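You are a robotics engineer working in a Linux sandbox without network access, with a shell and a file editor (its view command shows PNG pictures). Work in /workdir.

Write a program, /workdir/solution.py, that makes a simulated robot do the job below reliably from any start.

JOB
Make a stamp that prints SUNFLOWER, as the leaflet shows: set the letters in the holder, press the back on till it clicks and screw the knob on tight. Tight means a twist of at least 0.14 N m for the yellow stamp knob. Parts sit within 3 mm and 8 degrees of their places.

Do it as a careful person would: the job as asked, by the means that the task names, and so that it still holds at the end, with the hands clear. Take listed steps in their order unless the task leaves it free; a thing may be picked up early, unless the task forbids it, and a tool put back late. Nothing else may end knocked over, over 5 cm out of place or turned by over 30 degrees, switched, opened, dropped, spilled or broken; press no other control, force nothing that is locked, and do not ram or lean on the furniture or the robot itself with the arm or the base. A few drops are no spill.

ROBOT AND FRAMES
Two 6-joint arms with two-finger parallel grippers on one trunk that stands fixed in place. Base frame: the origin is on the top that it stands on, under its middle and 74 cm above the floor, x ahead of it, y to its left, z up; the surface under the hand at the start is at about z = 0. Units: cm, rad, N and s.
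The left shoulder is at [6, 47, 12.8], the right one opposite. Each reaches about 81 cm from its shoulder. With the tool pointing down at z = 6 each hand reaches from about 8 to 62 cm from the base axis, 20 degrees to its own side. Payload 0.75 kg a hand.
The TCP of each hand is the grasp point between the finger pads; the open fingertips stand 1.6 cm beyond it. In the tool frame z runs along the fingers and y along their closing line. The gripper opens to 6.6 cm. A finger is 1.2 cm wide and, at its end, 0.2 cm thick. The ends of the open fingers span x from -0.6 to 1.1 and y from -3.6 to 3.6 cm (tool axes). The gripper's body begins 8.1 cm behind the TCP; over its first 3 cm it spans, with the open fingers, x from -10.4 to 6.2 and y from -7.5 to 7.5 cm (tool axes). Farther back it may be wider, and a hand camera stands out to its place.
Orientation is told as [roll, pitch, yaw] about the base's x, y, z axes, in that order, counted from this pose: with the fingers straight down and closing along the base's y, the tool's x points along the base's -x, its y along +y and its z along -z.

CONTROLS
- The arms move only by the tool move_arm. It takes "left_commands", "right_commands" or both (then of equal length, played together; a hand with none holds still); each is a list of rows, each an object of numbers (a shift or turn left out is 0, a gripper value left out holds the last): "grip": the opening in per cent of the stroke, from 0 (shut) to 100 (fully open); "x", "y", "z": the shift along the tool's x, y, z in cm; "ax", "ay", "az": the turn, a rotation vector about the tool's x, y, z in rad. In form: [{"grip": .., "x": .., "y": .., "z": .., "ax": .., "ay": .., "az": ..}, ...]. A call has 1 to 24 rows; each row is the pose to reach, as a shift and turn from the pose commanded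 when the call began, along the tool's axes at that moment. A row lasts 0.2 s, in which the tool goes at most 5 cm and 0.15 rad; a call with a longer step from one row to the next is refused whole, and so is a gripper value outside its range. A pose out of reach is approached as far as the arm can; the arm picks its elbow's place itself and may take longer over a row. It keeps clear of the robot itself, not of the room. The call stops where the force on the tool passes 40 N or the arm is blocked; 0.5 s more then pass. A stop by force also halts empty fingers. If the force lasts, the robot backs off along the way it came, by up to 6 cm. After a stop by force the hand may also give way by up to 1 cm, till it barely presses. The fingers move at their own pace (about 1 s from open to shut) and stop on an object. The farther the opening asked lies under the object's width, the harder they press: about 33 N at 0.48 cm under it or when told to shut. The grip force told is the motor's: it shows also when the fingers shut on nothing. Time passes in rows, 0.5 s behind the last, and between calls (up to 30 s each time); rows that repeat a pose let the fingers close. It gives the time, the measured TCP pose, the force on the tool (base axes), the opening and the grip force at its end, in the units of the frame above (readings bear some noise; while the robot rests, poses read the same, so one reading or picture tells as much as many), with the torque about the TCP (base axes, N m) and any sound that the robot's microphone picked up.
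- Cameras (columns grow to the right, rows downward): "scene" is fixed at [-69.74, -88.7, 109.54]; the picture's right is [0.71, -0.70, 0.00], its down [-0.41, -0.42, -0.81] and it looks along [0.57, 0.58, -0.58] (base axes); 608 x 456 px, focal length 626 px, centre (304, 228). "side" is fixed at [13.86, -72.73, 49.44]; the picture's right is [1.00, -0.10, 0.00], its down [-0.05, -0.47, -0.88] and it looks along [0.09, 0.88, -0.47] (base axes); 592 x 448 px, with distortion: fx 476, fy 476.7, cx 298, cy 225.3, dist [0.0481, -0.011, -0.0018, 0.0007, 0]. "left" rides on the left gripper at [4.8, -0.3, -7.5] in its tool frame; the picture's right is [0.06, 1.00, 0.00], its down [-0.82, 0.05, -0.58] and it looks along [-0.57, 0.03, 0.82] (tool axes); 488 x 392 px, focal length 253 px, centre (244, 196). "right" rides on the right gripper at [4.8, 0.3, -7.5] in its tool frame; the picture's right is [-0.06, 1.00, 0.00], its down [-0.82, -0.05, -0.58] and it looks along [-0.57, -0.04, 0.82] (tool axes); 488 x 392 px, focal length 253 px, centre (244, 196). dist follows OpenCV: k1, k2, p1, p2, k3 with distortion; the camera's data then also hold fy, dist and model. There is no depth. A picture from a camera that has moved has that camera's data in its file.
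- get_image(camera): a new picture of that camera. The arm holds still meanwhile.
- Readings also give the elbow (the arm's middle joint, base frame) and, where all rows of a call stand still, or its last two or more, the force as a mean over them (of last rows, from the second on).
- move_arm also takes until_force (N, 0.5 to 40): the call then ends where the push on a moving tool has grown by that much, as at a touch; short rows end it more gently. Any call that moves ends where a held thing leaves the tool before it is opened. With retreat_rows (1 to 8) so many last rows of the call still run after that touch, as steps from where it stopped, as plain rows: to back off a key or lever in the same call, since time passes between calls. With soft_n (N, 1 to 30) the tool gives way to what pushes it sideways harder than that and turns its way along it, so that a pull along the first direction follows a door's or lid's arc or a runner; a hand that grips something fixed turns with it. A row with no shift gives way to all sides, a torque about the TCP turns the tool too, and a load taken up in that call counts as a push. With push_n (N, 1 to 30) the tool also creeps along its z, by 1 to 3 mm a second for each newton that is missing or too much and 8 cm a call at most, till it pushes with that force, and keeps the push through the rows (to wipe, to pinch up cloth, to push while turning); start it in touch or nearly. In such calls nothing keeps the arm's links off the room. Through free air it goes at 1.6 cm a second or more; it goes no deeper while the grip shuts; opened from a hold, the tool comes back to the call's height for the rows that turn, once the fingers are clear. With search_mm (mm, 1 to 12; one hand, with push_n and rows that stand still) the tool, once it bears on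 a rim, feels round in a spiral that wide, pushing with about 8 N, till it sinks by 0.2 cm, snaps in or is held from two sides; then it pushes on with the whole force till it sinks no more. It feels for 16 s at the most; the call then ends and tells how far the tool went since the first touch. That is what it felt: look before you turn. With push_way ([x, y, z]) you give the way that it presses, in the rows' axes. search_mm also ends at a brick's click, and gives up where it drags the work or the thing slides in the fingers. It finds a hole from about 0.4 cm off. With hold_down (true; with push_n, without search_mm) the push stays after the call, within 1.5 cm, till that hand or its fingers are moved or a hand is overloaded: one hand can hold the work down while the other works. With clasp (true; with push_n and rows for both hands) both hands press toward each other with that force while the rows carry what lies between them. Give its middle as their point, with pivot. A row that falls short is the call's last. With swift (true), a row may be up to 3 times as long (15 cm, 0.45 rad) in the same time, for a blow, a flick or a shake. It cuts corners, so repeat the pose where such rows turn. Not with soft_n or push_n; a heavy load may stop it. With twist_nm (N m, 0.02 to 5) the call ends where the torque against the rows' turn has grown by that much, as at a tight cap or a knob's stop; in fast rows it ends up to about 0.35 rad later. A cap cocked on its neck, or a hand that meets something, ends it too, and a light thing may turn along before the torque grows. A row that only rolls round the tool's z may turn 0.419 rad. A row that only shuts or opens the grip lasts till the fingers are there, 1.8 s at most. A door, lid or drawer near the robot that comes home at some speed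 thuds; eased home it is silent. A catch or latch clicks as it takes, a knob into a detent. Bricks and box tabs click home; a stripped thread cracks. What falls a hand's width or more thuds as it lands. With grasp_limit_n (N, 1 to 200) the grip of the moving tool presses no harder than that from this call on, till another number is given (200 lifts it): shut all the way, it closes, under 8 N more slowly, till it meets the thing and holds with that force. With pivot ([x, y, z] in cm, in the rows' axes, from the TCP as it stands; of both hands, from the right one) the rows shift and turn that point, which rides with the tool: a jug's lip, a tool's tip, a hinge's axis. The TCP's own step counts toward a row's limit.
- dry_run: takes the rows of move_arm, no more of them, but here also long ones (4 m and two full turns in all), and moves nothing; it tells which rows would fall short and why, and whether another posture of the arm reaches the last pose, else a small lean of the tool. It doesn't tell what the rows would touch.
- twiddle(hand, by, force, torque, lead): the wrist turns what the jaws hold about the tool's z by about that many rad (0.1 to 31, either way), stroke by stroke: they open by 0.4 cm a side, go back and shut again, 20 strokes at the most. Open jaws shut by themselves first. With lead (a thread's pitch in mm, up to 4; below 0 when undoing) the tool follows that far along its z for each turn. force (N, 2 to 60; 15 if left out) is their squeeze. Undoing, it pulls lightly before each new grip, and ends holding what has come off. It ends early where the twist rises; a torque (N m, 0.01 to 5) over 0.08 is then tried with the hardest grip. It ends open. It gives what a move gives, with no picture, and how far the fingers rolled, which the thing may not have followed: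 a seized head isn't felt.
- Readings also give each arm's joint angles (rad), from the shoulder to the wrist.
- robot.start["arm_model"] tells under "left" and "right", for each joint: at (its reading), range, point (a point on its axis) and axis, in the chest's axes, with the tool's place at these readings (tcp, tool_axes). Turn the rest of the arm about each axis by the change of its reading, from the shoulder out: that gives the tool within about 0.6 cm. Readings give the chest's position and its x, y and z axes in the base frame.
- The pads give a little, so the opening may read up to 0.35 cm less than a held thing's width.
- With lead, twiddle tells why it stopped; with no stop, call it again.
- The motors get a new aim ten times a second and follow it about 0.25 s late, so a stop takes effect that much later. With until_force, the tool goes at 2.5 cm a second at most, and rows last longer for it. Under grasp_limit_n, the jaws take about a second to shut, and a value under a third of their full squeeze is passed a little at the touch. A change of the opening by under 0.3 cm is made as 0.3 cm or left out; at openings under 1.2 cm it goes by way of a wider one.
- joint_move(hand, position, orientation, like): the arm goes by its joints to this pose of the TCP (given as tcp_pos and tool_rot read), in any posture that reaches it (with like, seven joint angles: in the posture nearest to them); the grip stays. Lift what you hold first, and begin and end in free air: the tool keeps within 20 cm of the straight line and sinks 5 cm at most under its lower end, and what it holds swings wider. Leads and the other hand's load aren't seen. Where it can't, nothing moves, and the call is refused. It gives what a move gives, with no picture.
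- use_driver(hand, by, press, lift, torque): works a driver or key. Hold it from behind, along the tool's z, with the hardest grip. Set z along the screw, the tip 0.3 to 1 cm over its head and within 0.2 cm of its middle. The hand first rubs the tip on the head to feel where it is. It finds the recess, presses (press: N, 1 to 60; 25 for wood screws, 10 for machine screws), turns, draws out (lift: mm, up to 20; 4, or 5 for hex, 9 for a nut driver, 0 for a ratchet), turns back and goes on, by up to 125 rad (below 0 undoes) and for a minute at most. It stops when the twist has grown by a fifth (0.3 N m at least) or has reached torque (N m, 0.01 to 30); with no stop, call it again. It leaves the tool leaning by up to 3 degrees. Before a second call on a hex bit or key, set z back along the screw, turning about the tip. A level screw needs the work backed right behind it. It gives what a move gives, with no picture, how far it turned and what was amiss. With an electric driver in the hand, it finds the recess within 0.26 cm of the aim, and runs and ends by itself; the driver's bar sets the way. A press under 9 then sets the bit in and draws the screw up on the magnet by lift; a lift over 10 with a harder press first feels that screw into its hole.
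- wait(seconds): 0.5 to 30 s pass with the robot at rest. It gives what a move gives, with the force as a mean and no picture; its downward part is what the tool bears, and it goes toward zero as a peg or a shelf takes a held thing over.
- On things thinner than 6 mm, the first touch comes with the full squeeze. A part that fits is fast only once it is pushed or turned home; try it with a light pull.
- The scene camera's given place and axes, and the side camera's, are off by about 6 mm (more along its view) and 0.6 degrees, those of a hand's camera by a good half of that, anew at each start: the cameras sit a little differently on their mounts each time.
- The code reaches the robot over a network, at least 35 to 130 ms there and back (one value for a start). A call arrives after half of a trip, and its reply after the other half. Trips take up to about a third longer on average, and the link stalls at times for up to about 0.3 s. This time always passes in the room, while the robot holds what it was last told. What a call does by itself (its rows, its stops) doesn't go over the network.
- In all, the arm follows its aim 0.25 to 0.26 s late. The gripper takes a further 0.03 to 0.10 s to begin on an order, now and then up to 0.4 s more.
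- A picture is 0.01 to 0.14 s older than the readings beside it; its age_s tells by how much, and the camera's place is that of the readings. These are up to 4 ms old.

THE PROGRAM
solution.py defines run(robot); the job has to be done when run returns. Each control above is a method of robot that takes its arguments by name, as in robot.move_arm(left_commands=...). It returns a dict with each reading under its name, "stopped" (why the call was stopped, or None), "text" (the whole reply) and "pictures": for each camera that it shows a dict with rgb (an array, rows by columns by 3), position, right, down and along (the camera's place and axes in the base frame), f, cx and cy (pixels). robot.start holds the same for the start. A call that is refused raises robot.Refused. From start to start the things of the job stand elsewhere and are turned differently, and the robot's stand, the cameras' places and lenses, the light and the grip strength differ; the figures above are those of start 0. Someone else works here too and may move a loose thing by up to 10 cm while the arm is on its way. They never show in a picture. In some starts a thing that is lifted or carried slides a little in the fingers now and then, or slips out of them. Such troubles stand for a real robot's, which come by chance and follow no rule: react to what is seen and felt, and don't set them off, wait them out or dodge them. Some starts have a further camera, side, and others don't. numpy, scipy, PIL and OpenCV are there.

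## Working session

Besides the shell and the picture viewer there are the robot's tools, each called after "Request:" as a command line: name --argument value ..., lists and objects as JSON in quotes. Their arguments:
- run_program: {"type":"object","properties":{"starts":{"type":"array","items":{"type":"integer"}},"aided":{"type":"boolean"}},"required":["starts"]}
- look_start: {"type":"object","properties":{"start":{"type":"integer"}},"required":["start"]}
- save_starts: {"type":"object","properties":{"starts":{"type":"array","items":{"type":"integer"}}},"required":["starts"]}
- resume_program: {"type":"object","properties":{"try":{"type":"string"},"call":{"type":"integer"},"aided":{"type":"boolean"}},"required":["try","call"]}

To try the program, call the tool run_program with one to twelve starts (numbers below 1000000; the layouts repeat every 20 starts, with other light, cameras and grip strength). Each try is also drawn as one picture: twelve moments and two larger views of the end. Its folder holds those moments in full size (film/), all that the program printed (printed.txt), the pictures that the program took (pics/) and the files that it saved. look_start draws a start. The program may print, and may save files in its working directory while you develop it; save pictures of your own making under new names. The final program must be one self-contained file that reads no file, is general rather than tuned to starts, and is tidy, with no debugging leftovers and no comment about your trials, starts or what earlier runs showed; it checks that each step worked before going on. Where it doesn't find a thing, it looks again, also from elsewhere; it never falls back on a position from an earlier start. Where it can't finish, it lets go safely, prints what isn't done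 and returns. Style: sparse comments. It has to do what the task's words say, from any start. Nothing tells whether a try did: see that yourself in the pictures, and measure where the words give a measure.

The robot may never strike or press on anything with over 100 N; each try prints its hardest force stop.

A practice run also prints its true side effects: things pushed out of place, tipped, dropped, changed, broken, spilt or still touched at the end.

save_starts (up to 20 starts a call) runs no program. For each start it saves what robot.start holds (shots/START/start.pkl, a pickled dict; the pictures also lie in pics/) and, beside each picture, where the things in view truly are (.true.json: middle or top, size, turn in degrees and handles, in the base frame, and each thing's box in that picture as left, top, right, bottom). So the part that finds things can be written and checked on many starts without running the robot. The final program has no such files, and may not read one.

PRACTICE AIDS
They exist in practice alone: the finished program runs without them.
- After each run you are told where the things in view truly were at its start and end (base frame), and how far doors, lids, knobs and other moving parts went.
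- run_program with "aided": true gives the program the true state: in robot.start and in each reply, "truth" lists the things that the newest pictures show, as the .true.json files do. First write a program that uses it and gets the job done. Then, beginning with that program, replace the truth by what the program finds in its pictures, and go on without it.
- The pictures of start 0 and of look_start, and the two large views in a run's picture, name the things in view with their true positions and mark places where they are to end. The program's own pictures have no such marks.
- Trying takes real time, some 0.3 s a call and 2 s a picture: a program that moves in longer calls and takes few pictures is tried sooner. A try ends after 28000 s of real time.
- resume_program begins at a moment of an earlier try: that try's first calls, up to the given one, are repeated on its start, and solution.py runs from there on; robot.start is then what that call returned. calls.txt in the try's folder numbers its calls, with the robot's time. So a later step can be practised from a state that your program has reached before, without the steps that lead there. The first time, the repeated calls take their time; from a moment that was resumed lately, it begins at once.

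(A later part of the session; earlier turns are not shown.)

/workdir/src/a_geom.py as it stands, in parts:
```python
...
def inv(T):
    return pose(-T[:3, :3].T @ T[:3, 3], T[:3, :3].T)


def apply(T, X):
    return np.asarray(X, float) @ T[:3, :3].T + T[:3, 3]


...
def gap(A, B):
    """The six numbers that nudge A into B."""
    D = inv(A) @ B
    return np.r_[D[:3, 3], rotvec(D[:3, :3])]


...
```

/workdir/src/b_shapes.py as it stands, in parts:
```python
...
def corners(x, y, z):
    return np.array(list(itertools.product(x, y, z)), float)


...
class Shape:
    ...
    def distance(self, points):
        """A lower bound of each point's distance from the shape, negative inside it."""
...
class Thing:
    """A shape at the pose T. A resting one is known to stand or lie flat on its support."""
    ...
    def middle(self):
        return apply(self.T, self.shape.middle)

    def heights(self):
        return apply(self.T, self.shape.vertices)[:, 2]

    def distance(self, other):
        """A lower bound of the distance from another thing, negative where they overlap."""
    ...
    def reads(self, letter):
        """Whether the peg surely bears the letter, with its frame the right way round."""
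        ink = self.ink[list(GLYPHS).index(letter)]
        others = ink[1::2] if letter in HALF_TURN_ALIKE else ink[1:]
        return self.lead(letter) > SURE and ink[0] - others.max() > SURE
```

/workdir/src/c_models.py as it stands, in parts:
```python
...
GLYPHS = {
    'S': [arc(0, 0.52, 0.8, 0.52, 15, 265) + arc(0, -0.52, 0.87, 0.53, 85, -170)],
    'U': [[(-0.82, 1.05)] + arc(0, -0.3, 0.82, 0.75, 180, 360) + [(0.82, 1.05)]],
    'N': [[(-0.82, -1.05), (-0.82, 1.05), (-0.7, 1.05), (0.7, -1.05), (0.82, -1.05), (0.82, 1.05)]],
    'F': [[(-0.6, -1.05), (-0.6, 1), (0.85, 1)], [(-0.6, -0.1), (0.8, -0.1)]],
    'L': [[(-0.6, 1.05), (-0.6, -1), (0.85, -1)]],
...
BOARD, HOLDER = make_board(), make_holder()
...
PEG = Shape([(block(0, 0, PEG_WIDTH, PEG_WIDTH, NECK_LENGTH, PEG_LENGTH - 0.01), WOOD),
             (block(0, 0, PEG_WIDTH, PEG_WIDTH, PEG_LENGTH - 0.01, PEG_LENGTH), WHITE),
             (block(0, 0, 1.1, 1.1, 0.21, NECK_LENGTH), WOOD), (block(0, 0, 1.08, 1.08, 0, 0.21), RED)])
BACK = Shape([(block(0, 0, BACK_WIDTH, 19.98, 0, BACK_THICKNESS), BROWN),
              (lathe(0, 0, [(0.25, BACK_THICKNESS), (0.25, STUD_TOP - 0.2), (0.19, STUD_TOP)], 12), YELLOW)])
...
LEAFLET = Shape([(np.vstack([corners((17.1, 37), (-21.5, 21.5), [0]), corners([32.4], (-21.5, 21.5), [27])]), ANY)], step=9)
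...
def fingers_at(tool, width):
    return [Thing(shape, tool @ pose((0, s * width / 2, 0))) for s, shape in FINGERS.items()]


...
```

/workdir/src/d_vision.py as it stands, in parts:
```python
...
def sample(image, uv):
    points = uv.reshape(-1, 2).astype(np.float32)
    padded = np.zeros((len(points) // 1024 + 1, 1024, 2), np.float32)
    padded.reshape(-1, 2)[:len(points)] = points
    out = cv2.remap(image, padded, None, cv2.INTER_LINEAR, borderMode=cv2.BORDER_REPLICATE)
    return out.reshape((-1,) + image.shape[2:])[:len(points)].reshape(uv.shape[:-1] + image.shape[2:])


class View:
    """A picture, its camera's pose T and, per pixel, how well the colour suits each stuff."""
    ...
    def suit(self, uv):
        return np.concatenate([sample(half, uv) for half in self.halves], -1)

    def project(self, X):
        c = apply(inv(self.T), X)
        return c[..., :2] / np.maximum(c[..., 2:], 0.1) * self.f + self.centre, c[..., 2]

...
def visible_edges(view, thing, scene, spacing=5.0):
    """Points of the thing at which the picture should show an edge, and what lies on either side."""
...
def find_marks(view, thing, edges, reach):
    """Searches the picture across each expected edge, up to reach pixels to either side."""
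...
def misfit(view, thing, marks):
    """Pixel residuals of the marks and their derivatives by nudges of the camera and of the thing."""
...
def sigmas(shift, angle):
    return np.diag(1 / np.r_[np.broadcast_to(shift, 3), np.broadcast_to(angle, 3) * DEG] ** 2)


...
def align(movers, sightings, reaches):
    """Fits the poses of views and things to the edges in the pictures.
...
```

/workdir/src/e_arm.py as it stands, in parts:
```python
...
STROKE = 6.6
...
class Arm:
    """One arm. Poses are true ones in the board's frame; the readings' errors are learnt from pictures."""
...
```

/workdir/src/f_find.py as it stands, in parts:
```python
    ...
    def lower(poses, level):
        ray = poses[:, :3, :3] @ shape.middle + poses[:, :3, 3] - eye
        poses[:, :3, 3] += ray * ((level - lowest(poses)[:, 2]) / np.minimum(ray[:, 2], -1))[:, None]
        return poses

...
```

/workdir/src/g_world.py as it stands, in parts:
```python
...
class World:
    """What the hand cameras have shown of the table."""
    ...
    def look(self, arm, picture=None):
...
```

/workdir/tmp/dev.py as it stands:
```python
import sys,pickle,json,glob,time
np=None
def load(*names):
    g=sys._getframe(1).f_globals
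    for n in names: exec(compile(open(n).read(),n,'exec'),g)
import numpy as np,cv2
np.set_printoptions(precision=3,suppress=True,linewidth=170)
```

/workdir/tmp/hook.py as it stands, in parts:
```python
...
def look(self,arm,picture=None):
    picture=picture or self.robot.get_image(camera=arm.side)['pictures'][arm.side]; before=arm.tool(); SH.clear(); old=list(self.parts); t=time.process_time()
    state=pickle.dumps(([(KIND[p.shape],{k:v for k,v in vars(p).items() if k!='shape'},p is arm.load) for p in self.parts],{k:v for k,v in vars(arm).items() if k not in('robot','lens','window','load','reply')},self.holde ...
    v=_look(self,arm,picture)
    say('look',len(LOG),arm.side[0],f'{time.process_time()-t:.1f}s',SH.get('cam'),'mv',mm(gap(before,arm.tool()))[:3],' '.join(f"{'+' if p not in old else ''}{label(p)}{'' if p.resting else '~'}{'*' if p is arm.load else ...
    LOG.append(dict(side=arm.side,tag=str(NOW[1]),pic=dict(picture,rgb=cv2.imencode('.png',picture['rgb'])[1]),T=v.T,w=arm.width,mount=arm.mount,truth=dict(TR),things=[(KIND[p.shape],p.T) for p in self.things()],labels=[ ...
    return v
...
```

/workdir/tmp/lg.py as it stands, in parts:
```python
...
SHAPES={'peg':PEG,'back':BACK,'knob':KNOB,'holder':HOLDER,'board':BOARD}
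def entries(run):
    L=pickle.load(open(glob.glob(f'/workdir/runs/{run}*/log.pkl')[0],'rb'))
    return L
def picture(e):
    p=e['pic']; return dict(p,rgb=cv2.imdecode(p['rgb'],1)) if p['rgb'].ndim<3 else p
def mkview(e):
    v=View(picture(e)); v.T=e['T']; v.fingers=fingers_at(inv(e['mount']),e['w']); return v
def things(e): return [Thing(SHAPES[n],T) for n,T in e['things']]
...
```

```bash
cd /workdir; cat tmp/lg.py tmp/z.py tmp/fake.py; cat tmp/build.py
```

```text
from dev import *
load(*sorted(glob.glob('/workdir/src/[a-i]_*.py')))
SHAPES={'peg':PEG,'back':BACK,'knob':KNOB,'holder':HOLDER,'board':BOARD}
def entries(run):
    L=pickle.load(open(glob.glob(f'/workdir/runs/{run}*/log.pkl')[0],'rb'))
    return L
def picture(e):
    p=e['pic']; return dict(p,rgb=cv2.imdecode(p['rgb'],1)) if p['rgb'].ndim<3 else p
def mkview(e):
    v=View(picture(e)); v.T=e['T']; v.fingers=fingers_at(inv(e['mount']),e['w']); return v
def things(e): return [Thing(SHAPES[n],T) for n,T in e['things']]
def overlay(v,sc,show,S=2,gam=.75):
    im=cv2.resize((255*(v.rgb[...,::-1]/255)**gam).clip(0,255).astype(np.uint8),None,fx=S,fy=S,interpolation=cv2.INTER_CUBIC)
    for t in show:
        ed=visible_edges(v,t,sc,3. if t.shape.radius<8 else 5.)
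        if not len(ed.points): continue
        m=find_marks(v,t,ed,2); r=misfit(v,t,m)[0]; uv=v.project(apply(t.T,ed.points))[0]
        for p,w,x in zip(uv,m.weight,r): cv2.circle(im,tuple(((p+.5)*S*8-4).astype(int)),9,(0,255,0) if w>.1 and abs(x)<1 else (0,0,255) if w>.1 else (255,0,255),-1,cv2.LINE_AA,3)
    return im
def grid(ims,cols,out='/workdir/tmp/a.png'):
    while len(ims)%cols: ims.append(ims[0]*0)
    cv2.imwrite(out,np.vstack([np.hstack(ims[i:i+cols]) for i in range(0,len(ims),cols)]))
if __name__=='__main__':
    L=entries(sys.argv[1]); S=float(sys.argv[2]); ims=[]
    for a in sys.argv[4:]:
        e=L[int(a.rstrip('r'))]; v=mkview(e); sc=things(e)
        im=overlay(v,sc,[] if a[-1]=='r' else sc[1:],S)[:int(300*S)][::-1,::-1].copy(); cv2.putText(im,a,(5,15),0,.5,(0,0,255),1)
        for t,l in zip(sc[2:],e['labels']):
            uv,d=v.project(t.middle())
            if d>1 and v.inside(uv) and a[-1]!='r': cv2.putText(im,l,(int((488-uv[0])*S)+12,int((300-uv[1])*S)),0,.5,(0,255,255),1)
        ims.append(im)
    grid(ims,int(sys.argv[3]))
from lg import *
# run S half cols  idx:kind ...
L=entries(sys.argv[1]); S=float(sys.argv[2]); h=int(sys.argv[3]); ims=[]
for a in sys.argv[5:]:
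    i,k,*rest=a.split(':'); e=L[int(i)]; v=mkview(e); sc=things(e)
    if rest: sc=things(L[int(rest[0])]); e=L[int(rest[0])]
    t=sc[2+e['labels'].index(k)]; uv=v.project(t.middle())[0]
    im=np.pad(overlay(v,sc,[t],S,.6),((999,999),(999,999),(0,0))); c=(uv.clip(0,[488,392])*S).astype(int)+999; r=int(h*S)
    im=im[c[1]-r:c[1]+r,c[0]-r:c[0]+r][::-1,::-1].copy(); cv2.putText(im,a,(5,15),0,.5,(0,0,255),1); ims.append(im)
grid(ims,int(sys.argv[4]))
from dev import *
import os; os.chdir('/workdir/tmp'); load('/workdir/solution.py')
class R:
    Refused=Exception
    def __init__(s,k): s.start=pickle.load(open(f'/workdir/shots/{k}/start.pkl','rb'))
if __name__=='__main__':
  for k in map(int,sys.argv[1:]):
    j=Job(R(k)); w=j.world
    t=time.time(); g,arm,T=next(viewpoints(w,w.cells,EZ,w.unseen+1e-6,34)); print(g,arm.side,T[:3,3],w.unseen.sum(),time.time()-t)
    t=time.time(); p=route(w,arm,arm.joints(T)); print(len(p),time.time()-t)
    for p in w.parts:
        t=time.time()
        try: plan(w,p,[w.holder.T@flat(0,7,SEATED_Z,0)] if p.shape is PEG else [w.holder.T@flat(0,0,POST_Z+1.2*(p.shape is KNOB),y) for y in(0,np.pi)])
        except Setback: pass
  print(open('log.txt').read())
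import sys
names=sys.argv[1:]
open('/workdir/solution.py','w').write(''.join(open('/workdir/'+n).read() for n in names))
```

```bash
cd /workdir; cut -c1-250 runs/018_start0/log.txt | sed -n '151,400p' | grep -v "look" | head -120; cut -c1-250 runs/018_start0/log.txt | tail -52
```

```text
 414.0 c261 SETBACK it is not down in its slot ['run', 'make', 'g', 'set_letter']
 417.8 c263 >> set_letter 3
 417.8 c263 PLAN F [-7.39, 2.07, 3.64] up1.00 left pitch -13.2 cost 0.0 final 0.1s
 428.1 c272    picked 1.38 [-1.9, -0.0, -2.1, -1.5, -13.3, 2.1]
 433.5 c276    lower [-0.5, -0.3, 45.8, -5.3, 0.6, -6.1] [-0.3, 0.1, 1.2]
 436.7 c278    lower [-0.1, -0.3, 24.9, 1.9, 4.3, 1.2] [0.0, -0.5, 1.9]
 440.0 c280    before [0.1, -0.4, 17.9, -4.6, -1.8, 1.3] [2.2, -3.6, -0.4]
 442.2 c281    felt [-0.1, 0.3, 9.5, 0.2, -0.1, 3.7] [-0.3, -0.5, 1.3]
 450.1 c287 >> set_letter 4
 450.1 c287 PLAN L [-11.62, -3.84, 2.94] up1.00 left pitch -16.83 cost 0.0 final 0.0s
 462.5 c296    picked 1.38 [0.7, 0.1, -0.5, 12.6, -16.3, -6.3]
 469.1 c300    lower [-0.3, -1.3, 45.6, -14.5, 4.3, -1.9] [0.5, -0.8, 1.3]
 471.8 c302    lower [0.3, -0.6, 25.4, -13.1, 2.9, -0.3] [0.1, -0.2, 1.6]
 474.6 c303    before [-0.1, 0.4, 16.9, 2.9, 0.0, -0.4] [-1.9, 1.5, -0.6]
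 480.1 c305    felt [-0.0, -1.3, 10.0, -6.0, -1.8, -2.3] [2.7, -7.1, -0.9]
 484.7 c309 SETBACK it is not down in its slot ['run', 'make', 'g', 'set_letter']
 488.0 c311 >> set_letter 4
 488.0 c311 PLAN L [-7.42, 0.23, 3.51] up1.00 left pitch -13.18 cost 0.0 final 0.0s
 497.3 c318    picked 1.38 [1.1, -0.0, -1.0, -0.4, 14.0, -0.2]
 502.2 c322    lower [-0.4, -1.7, 46.0, -22.2, 2.5, 2.4] [-0.3, -0.9, 1.2]
 505.5 c324    lower [0.1, 0.1, 26.1, 6.2, -0.3, 3.6] [1.0, 0.4, 1.5]
 511.6 c329    before [-0.4, -0.0, 17.9, 1.3, 0.7, 1.4] [0.9, -0.7, -3.0]
 513.9 c330    felt [0.3, -1.8, 9.0, -3.2, 2.2, 0.0] [0.4, -1.0, 1.8]
 522.1 c336 >> set_letter 5
 522.1 c336 PLAN O [8.73, 10.81, 3.03] up1.00 left pitch -15.13 cost 0.0 final 0.0s
 531.5 c343    picked 1.38 [0.1, 0.2, -0.9, 8.0, -16.5, -2.5]
 537.6 c347    lower [-0.3, 0.7, 44.8, 11.9, -0.6, -5.9] [0.9, -2.5, 1.3]
 542.5 c350    lower [-0.4, -0.2, 26.9, -4.3, 3.1, -3.8] [-0.5, 0.6, -1.1]
 544.3 c351    before [0.1, 0.3, 15.6, -0.1, -2.3, 1.0] [-0.5, 0.6, 0.7]
 546.3 c352    felt [-0.5, 0.9, 8.3, -1.7, 2.3, 0.5] [0.4, -0.5, 1.5]
 554.0 c358 >> set_letter 6
 554.0 c358 PLAN W [-4.57, -12.51, 3.06] up1.00 right pitch -15.9 cost 0.0 final 0.0s
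 569.9 c366    picked 1.38 [0.9, -0.2, -0.2, -13.6, -43.4, 4.6]
 577.1 c370    lower [-0.1, 0.2, 46.2, 0.9, -0.5, 4.5] [0.4, 0.7, 2.0]
 579.6 c372    lower [0.4, 0.3, 27.0, -5.1, -0.9, 6.7] [0.8, 0.0, 1.2]
 582.1 c373    before [-0.3, -0.2, 16.9, 1.0, -1.0, 2.4] [-1.2, -1.3, 0.2]
 584.3 c374    felt [0.1, 0.4, 9.2, 0.2, -2.4, 1.7] [-1.2, 0.7, 1.6]
 592.0 c380 >> set_letter 7
 592.0 c380 PLAN E [-19.04, 5.45, 2.14] up1.00 left pitch -15.07 cost 0.0 final 0.0s
 610.0 c389    picked 1.38 [0.0, -0.2, -1.0, -12.6, -12.1, 4.0]
 618.0 c394    lower [0.1, 0.4, 46.5, -0.8, -0.5, 1.1] [-1.3, 4.0, -0.4]
 619.8 c396    lower [-0.1, -0.8, 26.2, -8.3, 1.3, -5.0] [0.3, -1.1, 1.2]
 625.3 c401    before [0.7, -0.6, 18.4, -1.1, -2.2, 5.2] [1.0, -1.3, 1.0]
 627.5 c402    felt [0.1, -0.8, 9.3, -2.0, 0.3, -1.2] [0.7, -0.4, 1.4]
 635.3 c408 >> set_letter 8
 635.3 c408 PLAN R [-7.0, 24.06, 2.98] up1.00 left pitch -14.98 cost 0.0 final 0.0s
 646.5 c416    picked 1.38 [1.0, 0.0, -0.8, -0.7, -26.3, 0.9]
 654.9 c421    lower [0.3, -0.1, 46.2, -2.9, 1.1, -2.6] [-1.7, 3.7, 0.5]
 658.0 c424    lower [-0.7, -0.0, 25.7, 1.4, 2.9, -0.4] [-2.9, 4.6, -0.6]
 662.2 c428    before [-0.3, -0.1, 17.0, 0.8, 1.9, -2.9] [-0.1, 0.2, 0.5]
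 664.4 c429    felt [0.4, -0.4, 8.9, 0.0, -1.5, -0.5] [0.6, -0.7, 1.1]
 671.8 c435 >> press_back
 671.8 c435 PLAN back [8.03, -5.78, 1.88] up1.00 right pitch -14.78 cost 0.4 final 0.0s
 688.0 c443    picked 2.48 [0.4, -0.1, 1.0, -1.2, 5.6, -9.2]
 692.9 c447    lower [0.2, 0.3, 14.4, 1.6, 0.6, 2.0] [0.2, -0.1, 1.2]
 692.9 c447    before [0.2, 0.3, 14.4, 1.6, 0.6, 2.0] [0.2, -0.1, 1.2]
 696.1 c448    felt [0.1, 0.5, 2.2, 0.2, 0.8, 4.7] [-0.4, -1.4, 2.8]
 697.3 c449    bear 6 [0.6, -0.1, 8.7, -0.26, -0.04, 0.04] [-7.45, -0.2, 7.67]
 698.5 c450    bear 12 [-1.2, -0.5, 9.2, 0.24, -0.21, -0.04] [-7.46, -0.23, 7.67]
 699.7 c451    bear 18 [-0.7, -1.3, 15.9, 0.18, -0.1, -0.02] [-7.49, -0.24, 7.63]
 700.8 c452    !! heard: snap
 700.8 c452    bear 23 [3.3, 6.8, 22.3, -0.17, -0.05, 0.01] [-7.53, -0.22, 7.52]
 702.0 c453    bear 10 [-2.2, -4.0, 8.7, -0.05, 0.02, -0.04] [-7.51, -0.24, 7.53]
 703.2 c454    bear 0 [-0.8, -2.2, 6.9, -0.02, 0.04, -0.01] [-7.5, -0.22, 7.55]
 709.0 c459 >> screw_knob
 709.0 c459 PLAN knob [-2.19, 3.79, 2.67] up1.00 left pitch 0.08 cost 0.0 final 0.0s
 721.4 c464 SETBACK it is not where it was seen ['fetch', 'g', 'pick', 'recheck']
 725.4 c466 >> screw_knob
 725.4 c466 >> scan 8
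 727.5 c468 >> scan 8
 731.5 c470 PLAN knob [-2.15, 3.82, 2.64] up1.00 left pitch 0.0 cost 0.0 final 0.0s
 737.3 c474 SETBACK it is not where it was seen ['fetch', 'g', 'pick', 'recheck']
 741.4 c476 >> screw_knob
 741.4 c476 >> scan 8
 744.3 c478 PLAN knob [-2.19, 3.78, 2.64] up1.00 left pitch -0.0 cost 0.0 final 0.0s
 751.5 c482 SETBACK it is not where it was seen ['fetch', 'g', 'pick', 'recheck']
 755.5 c484 >> screw_knob
 755.5 c484 >> scan 8
 758.9 c486 PLAN knob [-2.17, 3.78, 2.64] up1.00 left pitch -0.0 cost 0.0 final 0.0s
 765.2 c490 SETBACK it is not where it was seen ['fetch', 'g', 'pick', 'recheck']
 769.3 c492 >> screw_knob
 769.3 c492 >> scan 8
 773.2 c494 PLAN knob [-2.2, 3.79, 2.64] up1.00 left pitch -0.0 cost 0.0 final 0.0s
 780.4 c498 SETBACK it is not where it was seen ['fetch', 'g', 'pick', 'recheck']
 784.5 c500 >> screw_knob
 784.5 c500 >> scan 8
 786.6 c502 PLAN knob [-2.2, 3.78, 2.64] up1.00 left pitch -0.0 cost 0.0 final 0.0s
 792.9 c506 SETBACK it is not where it was seen ['fetch', 'g', 'pick', 'recheck']
 796.9 c508 >> screw_knob
 796.9 c508 >> scan 8
 802.4 c510 PLAN knob [-2.17, 3.78, 2.64] up1.00 left pitch 0.0 cost 0.0 final 0.0s
 812.7 c515 SETBACK it is not where it was seen ['fetch', 'g', 'pick', 'recheck']
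 816.7 c517 >> screw_knob
 816.7 c517 >> scan 8
 818.6 c519 PLAN knob [-2.19, 3.8, 2.64] up1.00 left pitch -0.0 cost 0.0 final 0.0s
 824.2 c523 SETBACK it is not where it was seen ['fetch', 'g', 'pick', 'recheck']
 824.2 c523 SETBACK the knob is not tight: it is not where it was seen ['<module>', 'run', 'run', 'make']
 725.4 c466 >> screw_knob
 725.4 c466 >> scan 8
 727.5 c468 look 132 l 0.6s 0.86/749 h0 mv [0.4, 0.3, -0.4] back:0.81/0
 727.5 c468 >> scan 8
 731.5 c470 look 133 l 0.5s 0.81/723 h59 mv [-0.5, 0.0, -0.5] A:0.87/a1 back:0.93/0 Y~:0.90/y0 +knob:0.00/1
 731.5 c470 PLAN knob [-2.15, 3.82, 2.64] up1.00 left pitch 0.0 cost 0.0 final 0.0s
 734.1 c472 look 134 l 0.5s 0.84/473 h0 mv [0.1, 0.0, 0.8] back:0.41/0 knob:0.65/1
 737.3 c474 look 135 l 0.6s 0.76/338 h0 mv [0.2, -0.5, -0.0] back:0.92/0 LOST knob:0.30/1
 737.3 c474 SETBACK it is not where it was seen ['fetch', 'g', 'pick', 'recheck']
 741.4 c476 >> screw_knob
 741.4 c476 >> scan 8
 744.3 c478 look 136 l 0.5s 0.80/648 h0 mv [-0.2, 0.8, -0.7] back:0.82/0 +knob:0.00/1
 744.3 c478 PLAN knob [-2.19, 3.78, 2.64] up1.00 left pitch -0.0 cost 0.0 final 0.0s
 748.3 c480 look 137 l 0.4s 0.83/463 h0 mv [0.0, -0.3, 0.7] back:0.32/0 knob:0.71/1
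 751.5 c482 look 138 l 0.6s 0.72/281 h0 mv [0.4, -0.4, 0.2] back:0.90/0 LOST knob:0.36/1
 751.5 c482 SETBACK it is not where it was seen ['fetch', 'g', 'pick', 'recheck']
 755.5 c484 >> screw_knob
 755.5 c484 >> scan 8
 758.9 c486 look 139 l 0.5s 0.80/758 h26 mv [-0.5, 1.0, -1.2] back:0.89/0 Y~:0.95/y0 +knob:0.00/1
 758.9 c486 PLAN knob [-2.17, 3.78, 2.64] up1.00 left pitch -0.0 cost 0.0 final 0.0s
 762.1 c488 look 140 l 0.5s 0.85/490 h0 mv [0.2, -1.1, 1.2] back:0.33/0 knob:0.65/1
 765.2 c490 look 141 l 0.6s 0.74/335 h0 mv [-0.0, 0.1, -0.0] back:0.88/0 LOST knob:0.34/1
 765.2 c490 SETBACK it is not where it was seen ['fetch', 'g', 'pick', 'recheck']
 769.3 c492 >> screw_knob
 769.3 c492 >> scan 8
 773.2 c494 look 142 l 0.5s 0.82/625 h0 mv [-0.2, 0.6, -0.2] A:0.97/a1 back:0.86/1 +knob:0.00/1
 773.2 c494 PLAN knob [-2.2, 3.79, 2.64] up1.00 left pitch -0.0 cost 0.0 final 0.0s
 777.2 c496 look 143 l 0.4s 0.83/461 h0 mv [-0.0, -0.2, 0.1] back:0.33/1 knob:0.69/1
 780.4 c498 look 144 l 0.6s 0.72/272 h0 mv [0.3, -0.4, 0.0] back:0.97/0 LOST knob:0.32/1
 780.4 c498 SETBACK it is not where it was seen ['fetch', 'g', 'pick', 'recheck']
 784.5 c500 >> screw_knob
 784.5 c500 >> scan 8
 786.6 c502 look 145 l 0.6s 0.82/750 h0 mv [-0.2, 0.6, -0.5] back:0.84/1 Y~:0.83/y0 +knob:0.00/1
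 786.6 c502 PLAN knob [-2.2, 3.78, 2.64] up1.00 left pitch -0.0 cost 0.0 final 0.0s
 789.8 c504 look 146 l 0.4s 0.82/486 h0 mv [-0.1, -0.3, 0.3] back:0.35/1 knob:0.74/1
 792.9 c506 look 147 l 0.6s 0.72/302 h0 mv [0.3, -0.2, 0.2] back:0.93/1 LOST knob:0.33/1
 792.9 c506 SETBACK it is not where it was seen ['fetch', 'g', 'pick', 'recheck']
 796.9 c508 >> screw_knob
 796.9 c508 >> scan 8
 802.4 c510 look 148 l 0.4s 0.81/675 h49 mv [-0.8, 0.2, 0.0] D:0.88/d1 A:0.92/a1 back:0.90/0 +knob:0.00/1
 802.4 c510 PLAN knob [-2.17, 3.78, 2.64] up1.00 left pitch 0.0 cost 0.0 final 0.0s
 809.5 c513 look 149 l 0.5s 0.84/481 h0 mv [0.5, 0.0, -0.0] back:0.27/0 knob:0.69/1
 812.7 c515 look 150 l 0.6s 0.76/347 h0 mv [0.3, -0.3, -0.1] back:0.88/0 LOST knob:0.33/1
 812.7 c515 SETBACK it is not where it was seen ['fetch', 'g', 'pick', 'recheck']
 816.7 c517 >> screw_knob
 816.7 c517 >> scan 8
 818.6 c519 look 151 l 0.6s 0.78/690 h0 mv [0.1, 0.6, -0.3] A:0.98/a1 back:0.91/1 +knob:0.00/1
 818.6 c519 PLAN knob [-2.19, 3.8, 2.64] up1.00 left pitch -0.0 cost 0.0 final 0.0s
 821.1 c521 look 152 l 0.4s 0.74/397 h0 mv [-0.4, -0.4, 0.2] back:0.35/1 knob:0.73/1
 824.2 c523 look 153 l 0.6s 0.63/229 h0 mv [0.3, -0.3, 0.2] back:1.00/0 LOST knob:0.33/1
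 824.2 c523 SETBACK it is not where it was seen ['fetch', 'g', 'pick', 'recheck']
 824.2 c523 SETBACK the knob is not tight: it is not where it was seen ['<module>', 'run', 'run', 'make']
```

```bash
cd /workdir; sed -n '32,52p' runs/018_start0/texts.txt | cut -c1-220; sed -n '443,459p' runs/018_start0/texts.txt | cut -c1-220; cat tmp/dev.py | head -40; cat runs/018_start0/printed.txt | cut -c1-400
```

```text
32 get_image  {'camera': 'right'} taken
33 move_arm right {'right_commands': 8} [28.58, 11.23, 11.41] [2.4, 3.7, -1.3] [0.02, 0.01, -0.01] 1.38 time: 70.6
34 get_image  {'camera': 'right'} taken
35 move_arm right {'right_commands': 1} [28.59, 11.17, 11.5] [3.6, 8.6, 0.8] [-0.06, 0.0, 0.01] 1.38 time: 72.0
36 move_arm right {'right_commands': 1} [28.48, 11.15, 11.3] [-0.3, -1.6, 0.8] [-0.04, 0.05, 0.01] 1.38 time: 72.8
37 move_arm right {'right_commands': 1} [28.54, 11.13, 10.86] [-3.4, -7.1, -1.4] [0.08, -0.07, -0.01] 1.38 time: 73.6
38 move_arm right {'right_commands': 1} [28.54, 11.22, 11.43] [4.0, 6.8, 0.6] [-0.03, -0.01, -0.03] 1.38 time: 74.4
39 move_arm right {'right_commands': 6} [28.59, 11.09, 9.2] [0.9, 2.0, 1.4] [-0.04, 0.01, -0.05] 1.38 time: 76.2
40 get_image  {'camera': 'right'} taken
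41 move_arm right {'right_commands': 6} [28.63, 11.12, 8.34] [0.5, 1.1, 1.2] [-0.1, 0.03, 0.05] 1.38 time: 78.6
42 move_arm right {'right_commands': 1} [28.63, 11.11, 8.3] [-2.6, -6.9, -0.9] [0.07, -0.05, -0.01] 1.38 time: 79.4
43 move_arm right {'right_commands': 1} [28.55, 11.2, 8.2] [2.2, 4.1, 1.5] [-0.1, -0.03, -0.02] 1.38 time: 80.2
44 move_arm right {'right_commands': 1} [28.56, 11.08, 8.55] [2.3, 5.8, -0.2] [0.0, 0.03, -0.06] 1.38 time: 81.0
45 move_arm right {'right_commands': 1} [28.62, 11.15, 8.63] [-1.3, -1.2, 0.4] [-0.02, 0.03, -0.03] 1.38 time: 81.8
46 move_arm right {'right_commands': 10} [28.72, 11.25, 7.8] [1.0, 2.7, 12.1] [-0.37, -0.03, 0.03] 1.38 time: 84.4
47 move_arm right {'right_commands': 14} [28.74, 11.21, 8.05] [0.4, 0.2, 1.2] [-0.08, 0.04, 0.03] 1.38 time: 87.8
48 move_arm right {'right_commands': 14} [28.61, 11.14, 7.74] [-3.1, -7.2, -1.2] [0.09, -0.01, 0.02] 1.38 time: 91.2
49 move_arm right {'right_commands': 14} [28.73, 11.15, 7.81] [-2.3, -7.0, 0.6] [0.01, -0.02, -0.02] 1.38 time: 94.6
50 move_arm left {'left_commands': 3} [33.7, 50.3, 26.24] [-2.3, 0.1, -2.1] [0.02, -0.08, 0.02] 6.6 time: 95.7
51 move_arm right {'right_commands': 1, 'grasp_limit_n': 200} [28.71, 11.2, 7.81] [-2.5, -6.9, 1.0] [0.03, 0.01, 0.0] 1.38 time: 96.5
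52 move_arm right {'right_commands': 7} [28.62, 11.2, 13.31] [-3.6, -6.8, -2.7] [0.02, -0.02, -0.01] 1.38 time: 98.5
443 get_image  {'camera': 'right'} taken
444 move_arm right {'right_commands': 8} [28.61, 3.92, 10.82] [2.8, 4.9, -0.1] [-0.05, 0.06, 0.0] 2.48 time: 690.8
445 get_image  {'camera': 'right'} taken
446 move_arm right {'right_commands': 5} [28.57, 3.89, 9.55] [0.2, -0.1, 1.2] [-0.1, 0.02, 0.02] 2.48 time: 692.9
447 get_image  {'camera': 'right'} taken
448 move_arm right {'right_commands': 10} [28.61, 3.88, 8.33] [-0.4, -1.4, 2.8] [-0.23, -0.03, -0.03] 2.48 time: 696.1
449 move_arm right {'right_commands': 3} [28.61, 3.89, 8.31] [0.6, -0.1, 8.7] [-0.26, -0.04, 0.04] 2.48 time: 697.3
450 move_arm right {'right_commands': 3} [28.6, 3.87, 8.3] [-1.2, -0.5, 9.2] [0.24, -0.21, -0.04] 2.48 time: 698.5
451 move_arm right {'right_commands': 3} [28.56, 3.86, 8.25] [-0.7, -1.3, 15.9] [0.18, -0.1, -0.02] 2.48 time: 699.7
452 move_arm right {'right_commands': 3} [28.52, 3.88, 8.15] [3.3, 6.8, 22.3] [-0.17, -0.05, 0.01] 2.48 time: 700.8 | heard: snap
453 move_arm right {'right_commands': 3} [28.54, 3.87, 8.16] [-2.2, -4.0, 8.7] [-0.05, 0.02, -0.04] 2.48 time: 702.0
454 move_arm right {'right_commands': 3} [28.55, 3.88, 8.17] [-0.8, -2.2, 6.9] [-0.02, 0.04, -0.01] 2.48 time: 703.2
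455 move_arm right {'right_commands': 1} [28.58, 3.86, 7.96] [-0.3, -1.4, 0.6] [0.04, 0.02, -0.01] 3.38 time: 704.2
456 move_arm right {'right_commands': 6} [28.67, 3.98, 11.64] [0.3, -0.8, -2.3] [0.09, 0.03, -0.03] 3.38 time: 706.0
457 get_image  {'camera': 'right'} taken
458 move_arm left {'left_commands': 3} [33.87, 50.25, 26.05] [-3.1, -0.8, -2.4] [0.04, -0.03, 0.02] 2.28 time: 707.8
459 move_arm right {'right_commands': 3} [28.71, 4.02, 11.79] [-0.1, -1.2, -0.3] [0.08, 0.01, -0.04] 3.38 time: 709.0
import sys,pickle,json,glob,time
np=None
def load(*names):
    g=sys._getframe(1).f_globals
    for n in names: exec(compile(open(n).read(),n,'exec'),g)
import numpy as np,cv2
np.set_printoptions(precision=3,suppress=True,linewidth=170)
Not done: the knob is not tight: it is not where it was seen
t829 real1195 cpu123 looks154 ['95:it does not go in', '149:it is not down in its slot', '273:it is not down in its slot', '311:it is not down in its slot', '380:it is not down in its slot', '414:it is not down in its slot', '485:it is not down in its slot', '721:it is not where it was seen', '737:it is not where it was seen', '752:it is not where it was seen', '765:it is not where it was seen', '
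```

```bash
cd /workdir; cat > tmp/replay.py <<'EOF'
from lg import *
class Lens: pass
def restore(e,L=None):
    parts,armv,holder=pickle.loads(e['state'])
    w=World.__new__(World); w.rng=np.random.default_rng(0)
    w.board,w.holder,w.leaflet=Thing(BOARD,np.eye(4)),Thing(HOLDER,holder),Thing(LEAFLET,np.eye(4))
    w.parts,w.hints=[],[]; w.cells=corners(np.arange(-33,22,3),np.arange(-54,55,3),[2]); w.unseen=np.zeros(len(w.cells))
    a=Arm.__new__(Arm); vars(a).update(armv); a.load=None
    v=View(picture(e)); v.T=a.mount; v.fingers=fingers_at(inv(a.mount),STROKE); a.lens=v; a.window=np.ones(v.size[::-1],np.float32)
    for k,d,held in parts:
        p=Thing(SHAPES[k],None); vars(p).update(d); w.parts.append(p)
        if held: a.load=p
    w.arms=[a]; w.base=a.stand@inv(a.shoulder)
    return w,a
KIND={v:k for k,v in SHAPES.items()}
def label(p):
    if p.shape is not PEG: return KIND[p.shape]
    l=list(GLYPHS)[p.ink.max(1).argmax()]; return l if p.reads(l) else l.lower()+'?'
def err(e,p):
    if e['B'] is None: return 0
    return min(norm(np.array(t['centre'])-e['B']-p.middle()) for n,t in e['truth'].items() if KIND[p.shape] in n)
SH={}
_refit=World.refit
def refit(s,v,p,*a):
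    r=_refit(s,v,p,*a); SH[id(p)]=r[0]; return r
World.refit=refit
def replay(e):
    w,a=restore(e); old=list(w.parts); SH.clear(); v=w.look(a,picture(e)); return w,a,v,old
if __name__=='__main__':
    L=entries(sys.argv[1]); idx=[j for a in sys.argv[2:] for j in (range(*map(int,a.split('-'))) if '-' in a else [int(a)])]
    for i in idx:
        e=L[i]; w,a,v,old=replay(e)
        print(i,' '.join(f"{'+' if p not in old else ''}{label(p)}{'' if p.resting else '~'}{'*' if p is a.load else ''}:{SH.get(id(p),0):.2f}/{10*err(e,p):.0f}" for p in w.parts if id(p) in SH or p not in old),*[f'LOST {label(p)}:{SH.get(id(p),0):.2f}' for p in old if p not in w.parts])
        for p in w.parts:
            if p not in old and err(e,p)>.5: print('    FALSE',p.middle(),p.T[:3,2],p.heights().min(),[round(p.distance(t),2) for t in w.things()[:2]])
EOF
python tmp/replay.py 018 7 21 23 46 68 131 134 135 137 138 149 150
```

```text
7 L:0.99/1 S:0.87/1 knob:0.92/1 W:0.94/1 back~:0.98/1 +f?~:0.00/41
    FALSE [-7.398 -3.378  2.889] [-0.093  0.011  0.996] 0.692736427474745 [np.float64(-0.1), np.float64(-0.15)]
21 L:1.00/1 S*:0.83/0 knob:1.00/1 back~:0.90/1 E:0.95/1 +y?~:0.00/57
    FALSE [-7.333  0.38   2.722] [-0.119  0.754  0.647] 0.8389732445854976 [np.float64(-0.05), np.float64(-0.21)]
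23 S*:0.88/1 knob:0.97/1 W:0.88/1 Y:0.88/1 back~:0.92/1 E:0.89/1 r?~:0.85/42 n?~:0.87/56
46 S:1.00/1 knob:0.98/0 W:0.78/1 Y:0.85/1 back~:0.94/3 N~:0.71/5 U:1.00/1 E:0.75/1 +s?~:0.00/61
    FALSE [ -9.321 -16.15    4.13 ] [-0.125  0.718 -0.684] 2.067837879084239 [np.float64(0.11), np.float64(3.51)]
68 F~:0.99/2 S:1.00/1 knob:1.00/0 W:0.85/6 Y:0.88/1 back~:0.90/17 N:0.99/1 U:0.99/1 +l?~:0.00/20
    FALSE [ -3.562 -19.782   4.248] [0.092 0.222 0.971] 1.9960353291696906 [np.float64(-0.0), np.float64(7.41)]
131 knob:0.93/0 back:0.97/0
134 back:0.44/0 knob:0.90/1
135 back:0.93/0 knob:0.81/1
137 back:0.39/0 knob:1.00/1
138 back:0.91/0 knob:1.00/1
149 back:0.29/0 knob:0.90/1
150 back:0.92/0 knob:0.86/1
```

```bash
cd /workdir; python tmp/lg.py 018 1.6 2 149 149r 131 150
```

```text
(no output)
```

View /workdir/tmp/a.png

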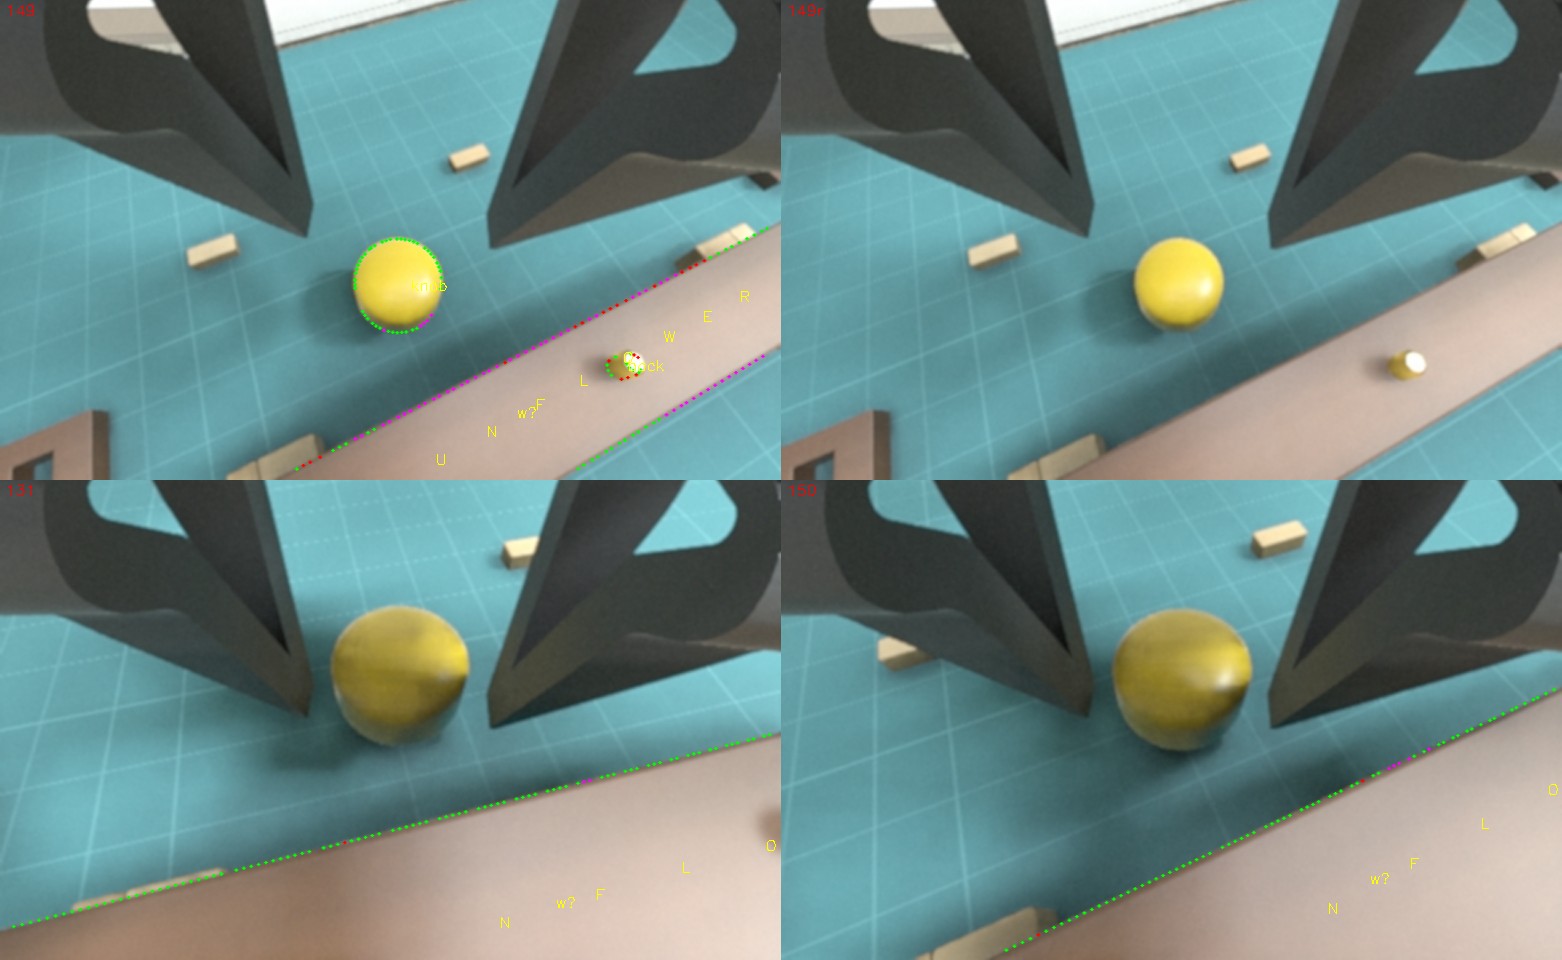

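```bash
cd /workdir; cat > tmp/t1.py <<'EOF'
from replay import *
L=entries('018')
for i in (130,134,137,140,143,146,149,152):
    e=L[i]; v=mkview(e); sc=things(e); b=[t for t in sc if t.shape is BACK][0]; T0=b.T
    ed=visible_edges(v,b,sc,5.); m=find_marks(v,b,ed,3); r=misfit(v,b,m)[0]
    side=np.sign(ed.points[:,0])*(abs(ed.points[:,0])>1)
    out=[(int(s),int((side==s).sum()),round(float(np.median(r[side==s])),1),round(float(np.median(m.weight[side==s])),2)) for s in(-1,0,1) if (side==s).any()]
    H,sh=align([(b,b.T,sigmas(.15,1))],[(v,b,sc)],(4,3,2,1.5))
    print(i,out,sh,gap(T0,b.T),T0[:3,3])
print([ (n,t['centre'],t['size']) for n,t in e['truth'].items() if 'back' in n or 'holder' in n],e['B'])
e=L[149]; v=mkview(e); sc=things(e); b=[t for t in sc if t.shape is BACK][0]
uv=v.project(apply(b.T,[(0,3,1.2),(0,0,1.2),(0,-3,1.2),(0,6,1.2),(.8,-1,1.2)]))[0]; print(sample(v.rgb,uv),sample(v.colour,uv),v.suit(uv))
EOF
python tmp/t1.py
```

```text
130 [(-1, 75, 2.8, 0.1), (0, 16, 0.9, 0.41), (1, 22, -0.3, 0.09)] [[ 0.438 49.   ]] [ 0.069  0.031 -0.071 -0.005  0.001  0.001] [-7.458  0.     5.519]
134 [(-1, 66, 1.7, 0.08), (0, 13, 0.6, 0.25), (1, 31, 1.4, 0.43)] [[ 0.449 44.   ]] [ 0.028 -0.011  0.057  0.011  0.     0.007] [-7.503 -0.018  5.519]
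137 [(-1, 78, 2.0, 0.1), (0, 19, 0.5, 0.37)] [[ 0.474 45.   ]] [ 0.063  0.012 -0.03   0.001  0.    -0.007] [-7.482 -0.011  5.519]
140 [(-1, 70, 1.8, 0.09), (0, 14, 0.8, 0.35), (1, 26, 0.6, 0.48)] [[ 0.355 39.   ]] [ 0.005 -0.052  0.142 -0.002 -0.002  0.001] [-7.493 -0.035  5.519]
143 [(-1, 78, 2.5, 0.08), (0, 19, 0.6, 0.4)] [[ 0.448 43.   ]] [ 0.076 -0.018 -0.03   0.003  0.002 -0.006] [-7.467 -0.034  5.519]
146 [(-1, 76, 1.9, 0.08), (0, 15, 0.8, 0.31), (1, 17, -0.8, 0.06)] [[ 0.364 39.   ]] [ 0.012 -0.054  0.119  0.001  0.    -0.001] [-7.484 -0.044  5.519]
149 [(-1, 66, 1.2, 0.09), (0, 16, 0.4, 0.27), (1, 28, -1.5, 0.09)] [[ 0.343 37.   ]] [ 0.011 -0.001 -0.022  0.002  0.     0.005] [-7.511 -0.035  5.519]
152 [(-1, 79, 0.6, 0.08), (0, 19, 0.1, 0.51)] [[ 0.459 45.   ]] [ 0.004 -0.015 -0.028  0.    -0.    -0.006] [-7.529 -0.042  5.519]
[('stamp back', [29.0, 3.0, 6.6], [20.0, 2.6, 2.1]), ('letter holder', [29.0, 3.0, 4.1], [20.0, 2.6, 4.8])] [36.5  3.   0. ]
[[204.405 178.367 160.042]
 [141.316 113.624  41.172]
 [187.921 160.584 142.561]
 [201.891 177.863 159.153]
 [194.088 168.39  152.137]] [[5.377 5.228 5.112]
 [5.024 4.801 3.883]
 [5.296 5.127 5.002]
 [5.365 5.225 5.106]
 [5.327 5.173 5.063]] [[0.    0.827 0.    0.673 0.    0.    1.    0.7  ]
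 [0.    1.    0.    0.    1.    0.    0.3   0.7  ]
 [0.    0.972 0.096 0.528 0.    0.    1.    0.7  ]
 [0.    0.794 0.    0.706 0.    0.    1.    0.7  ]
 [0.    0.819 0.046 0.681 0.    0.    1.    0.7  ]]
```

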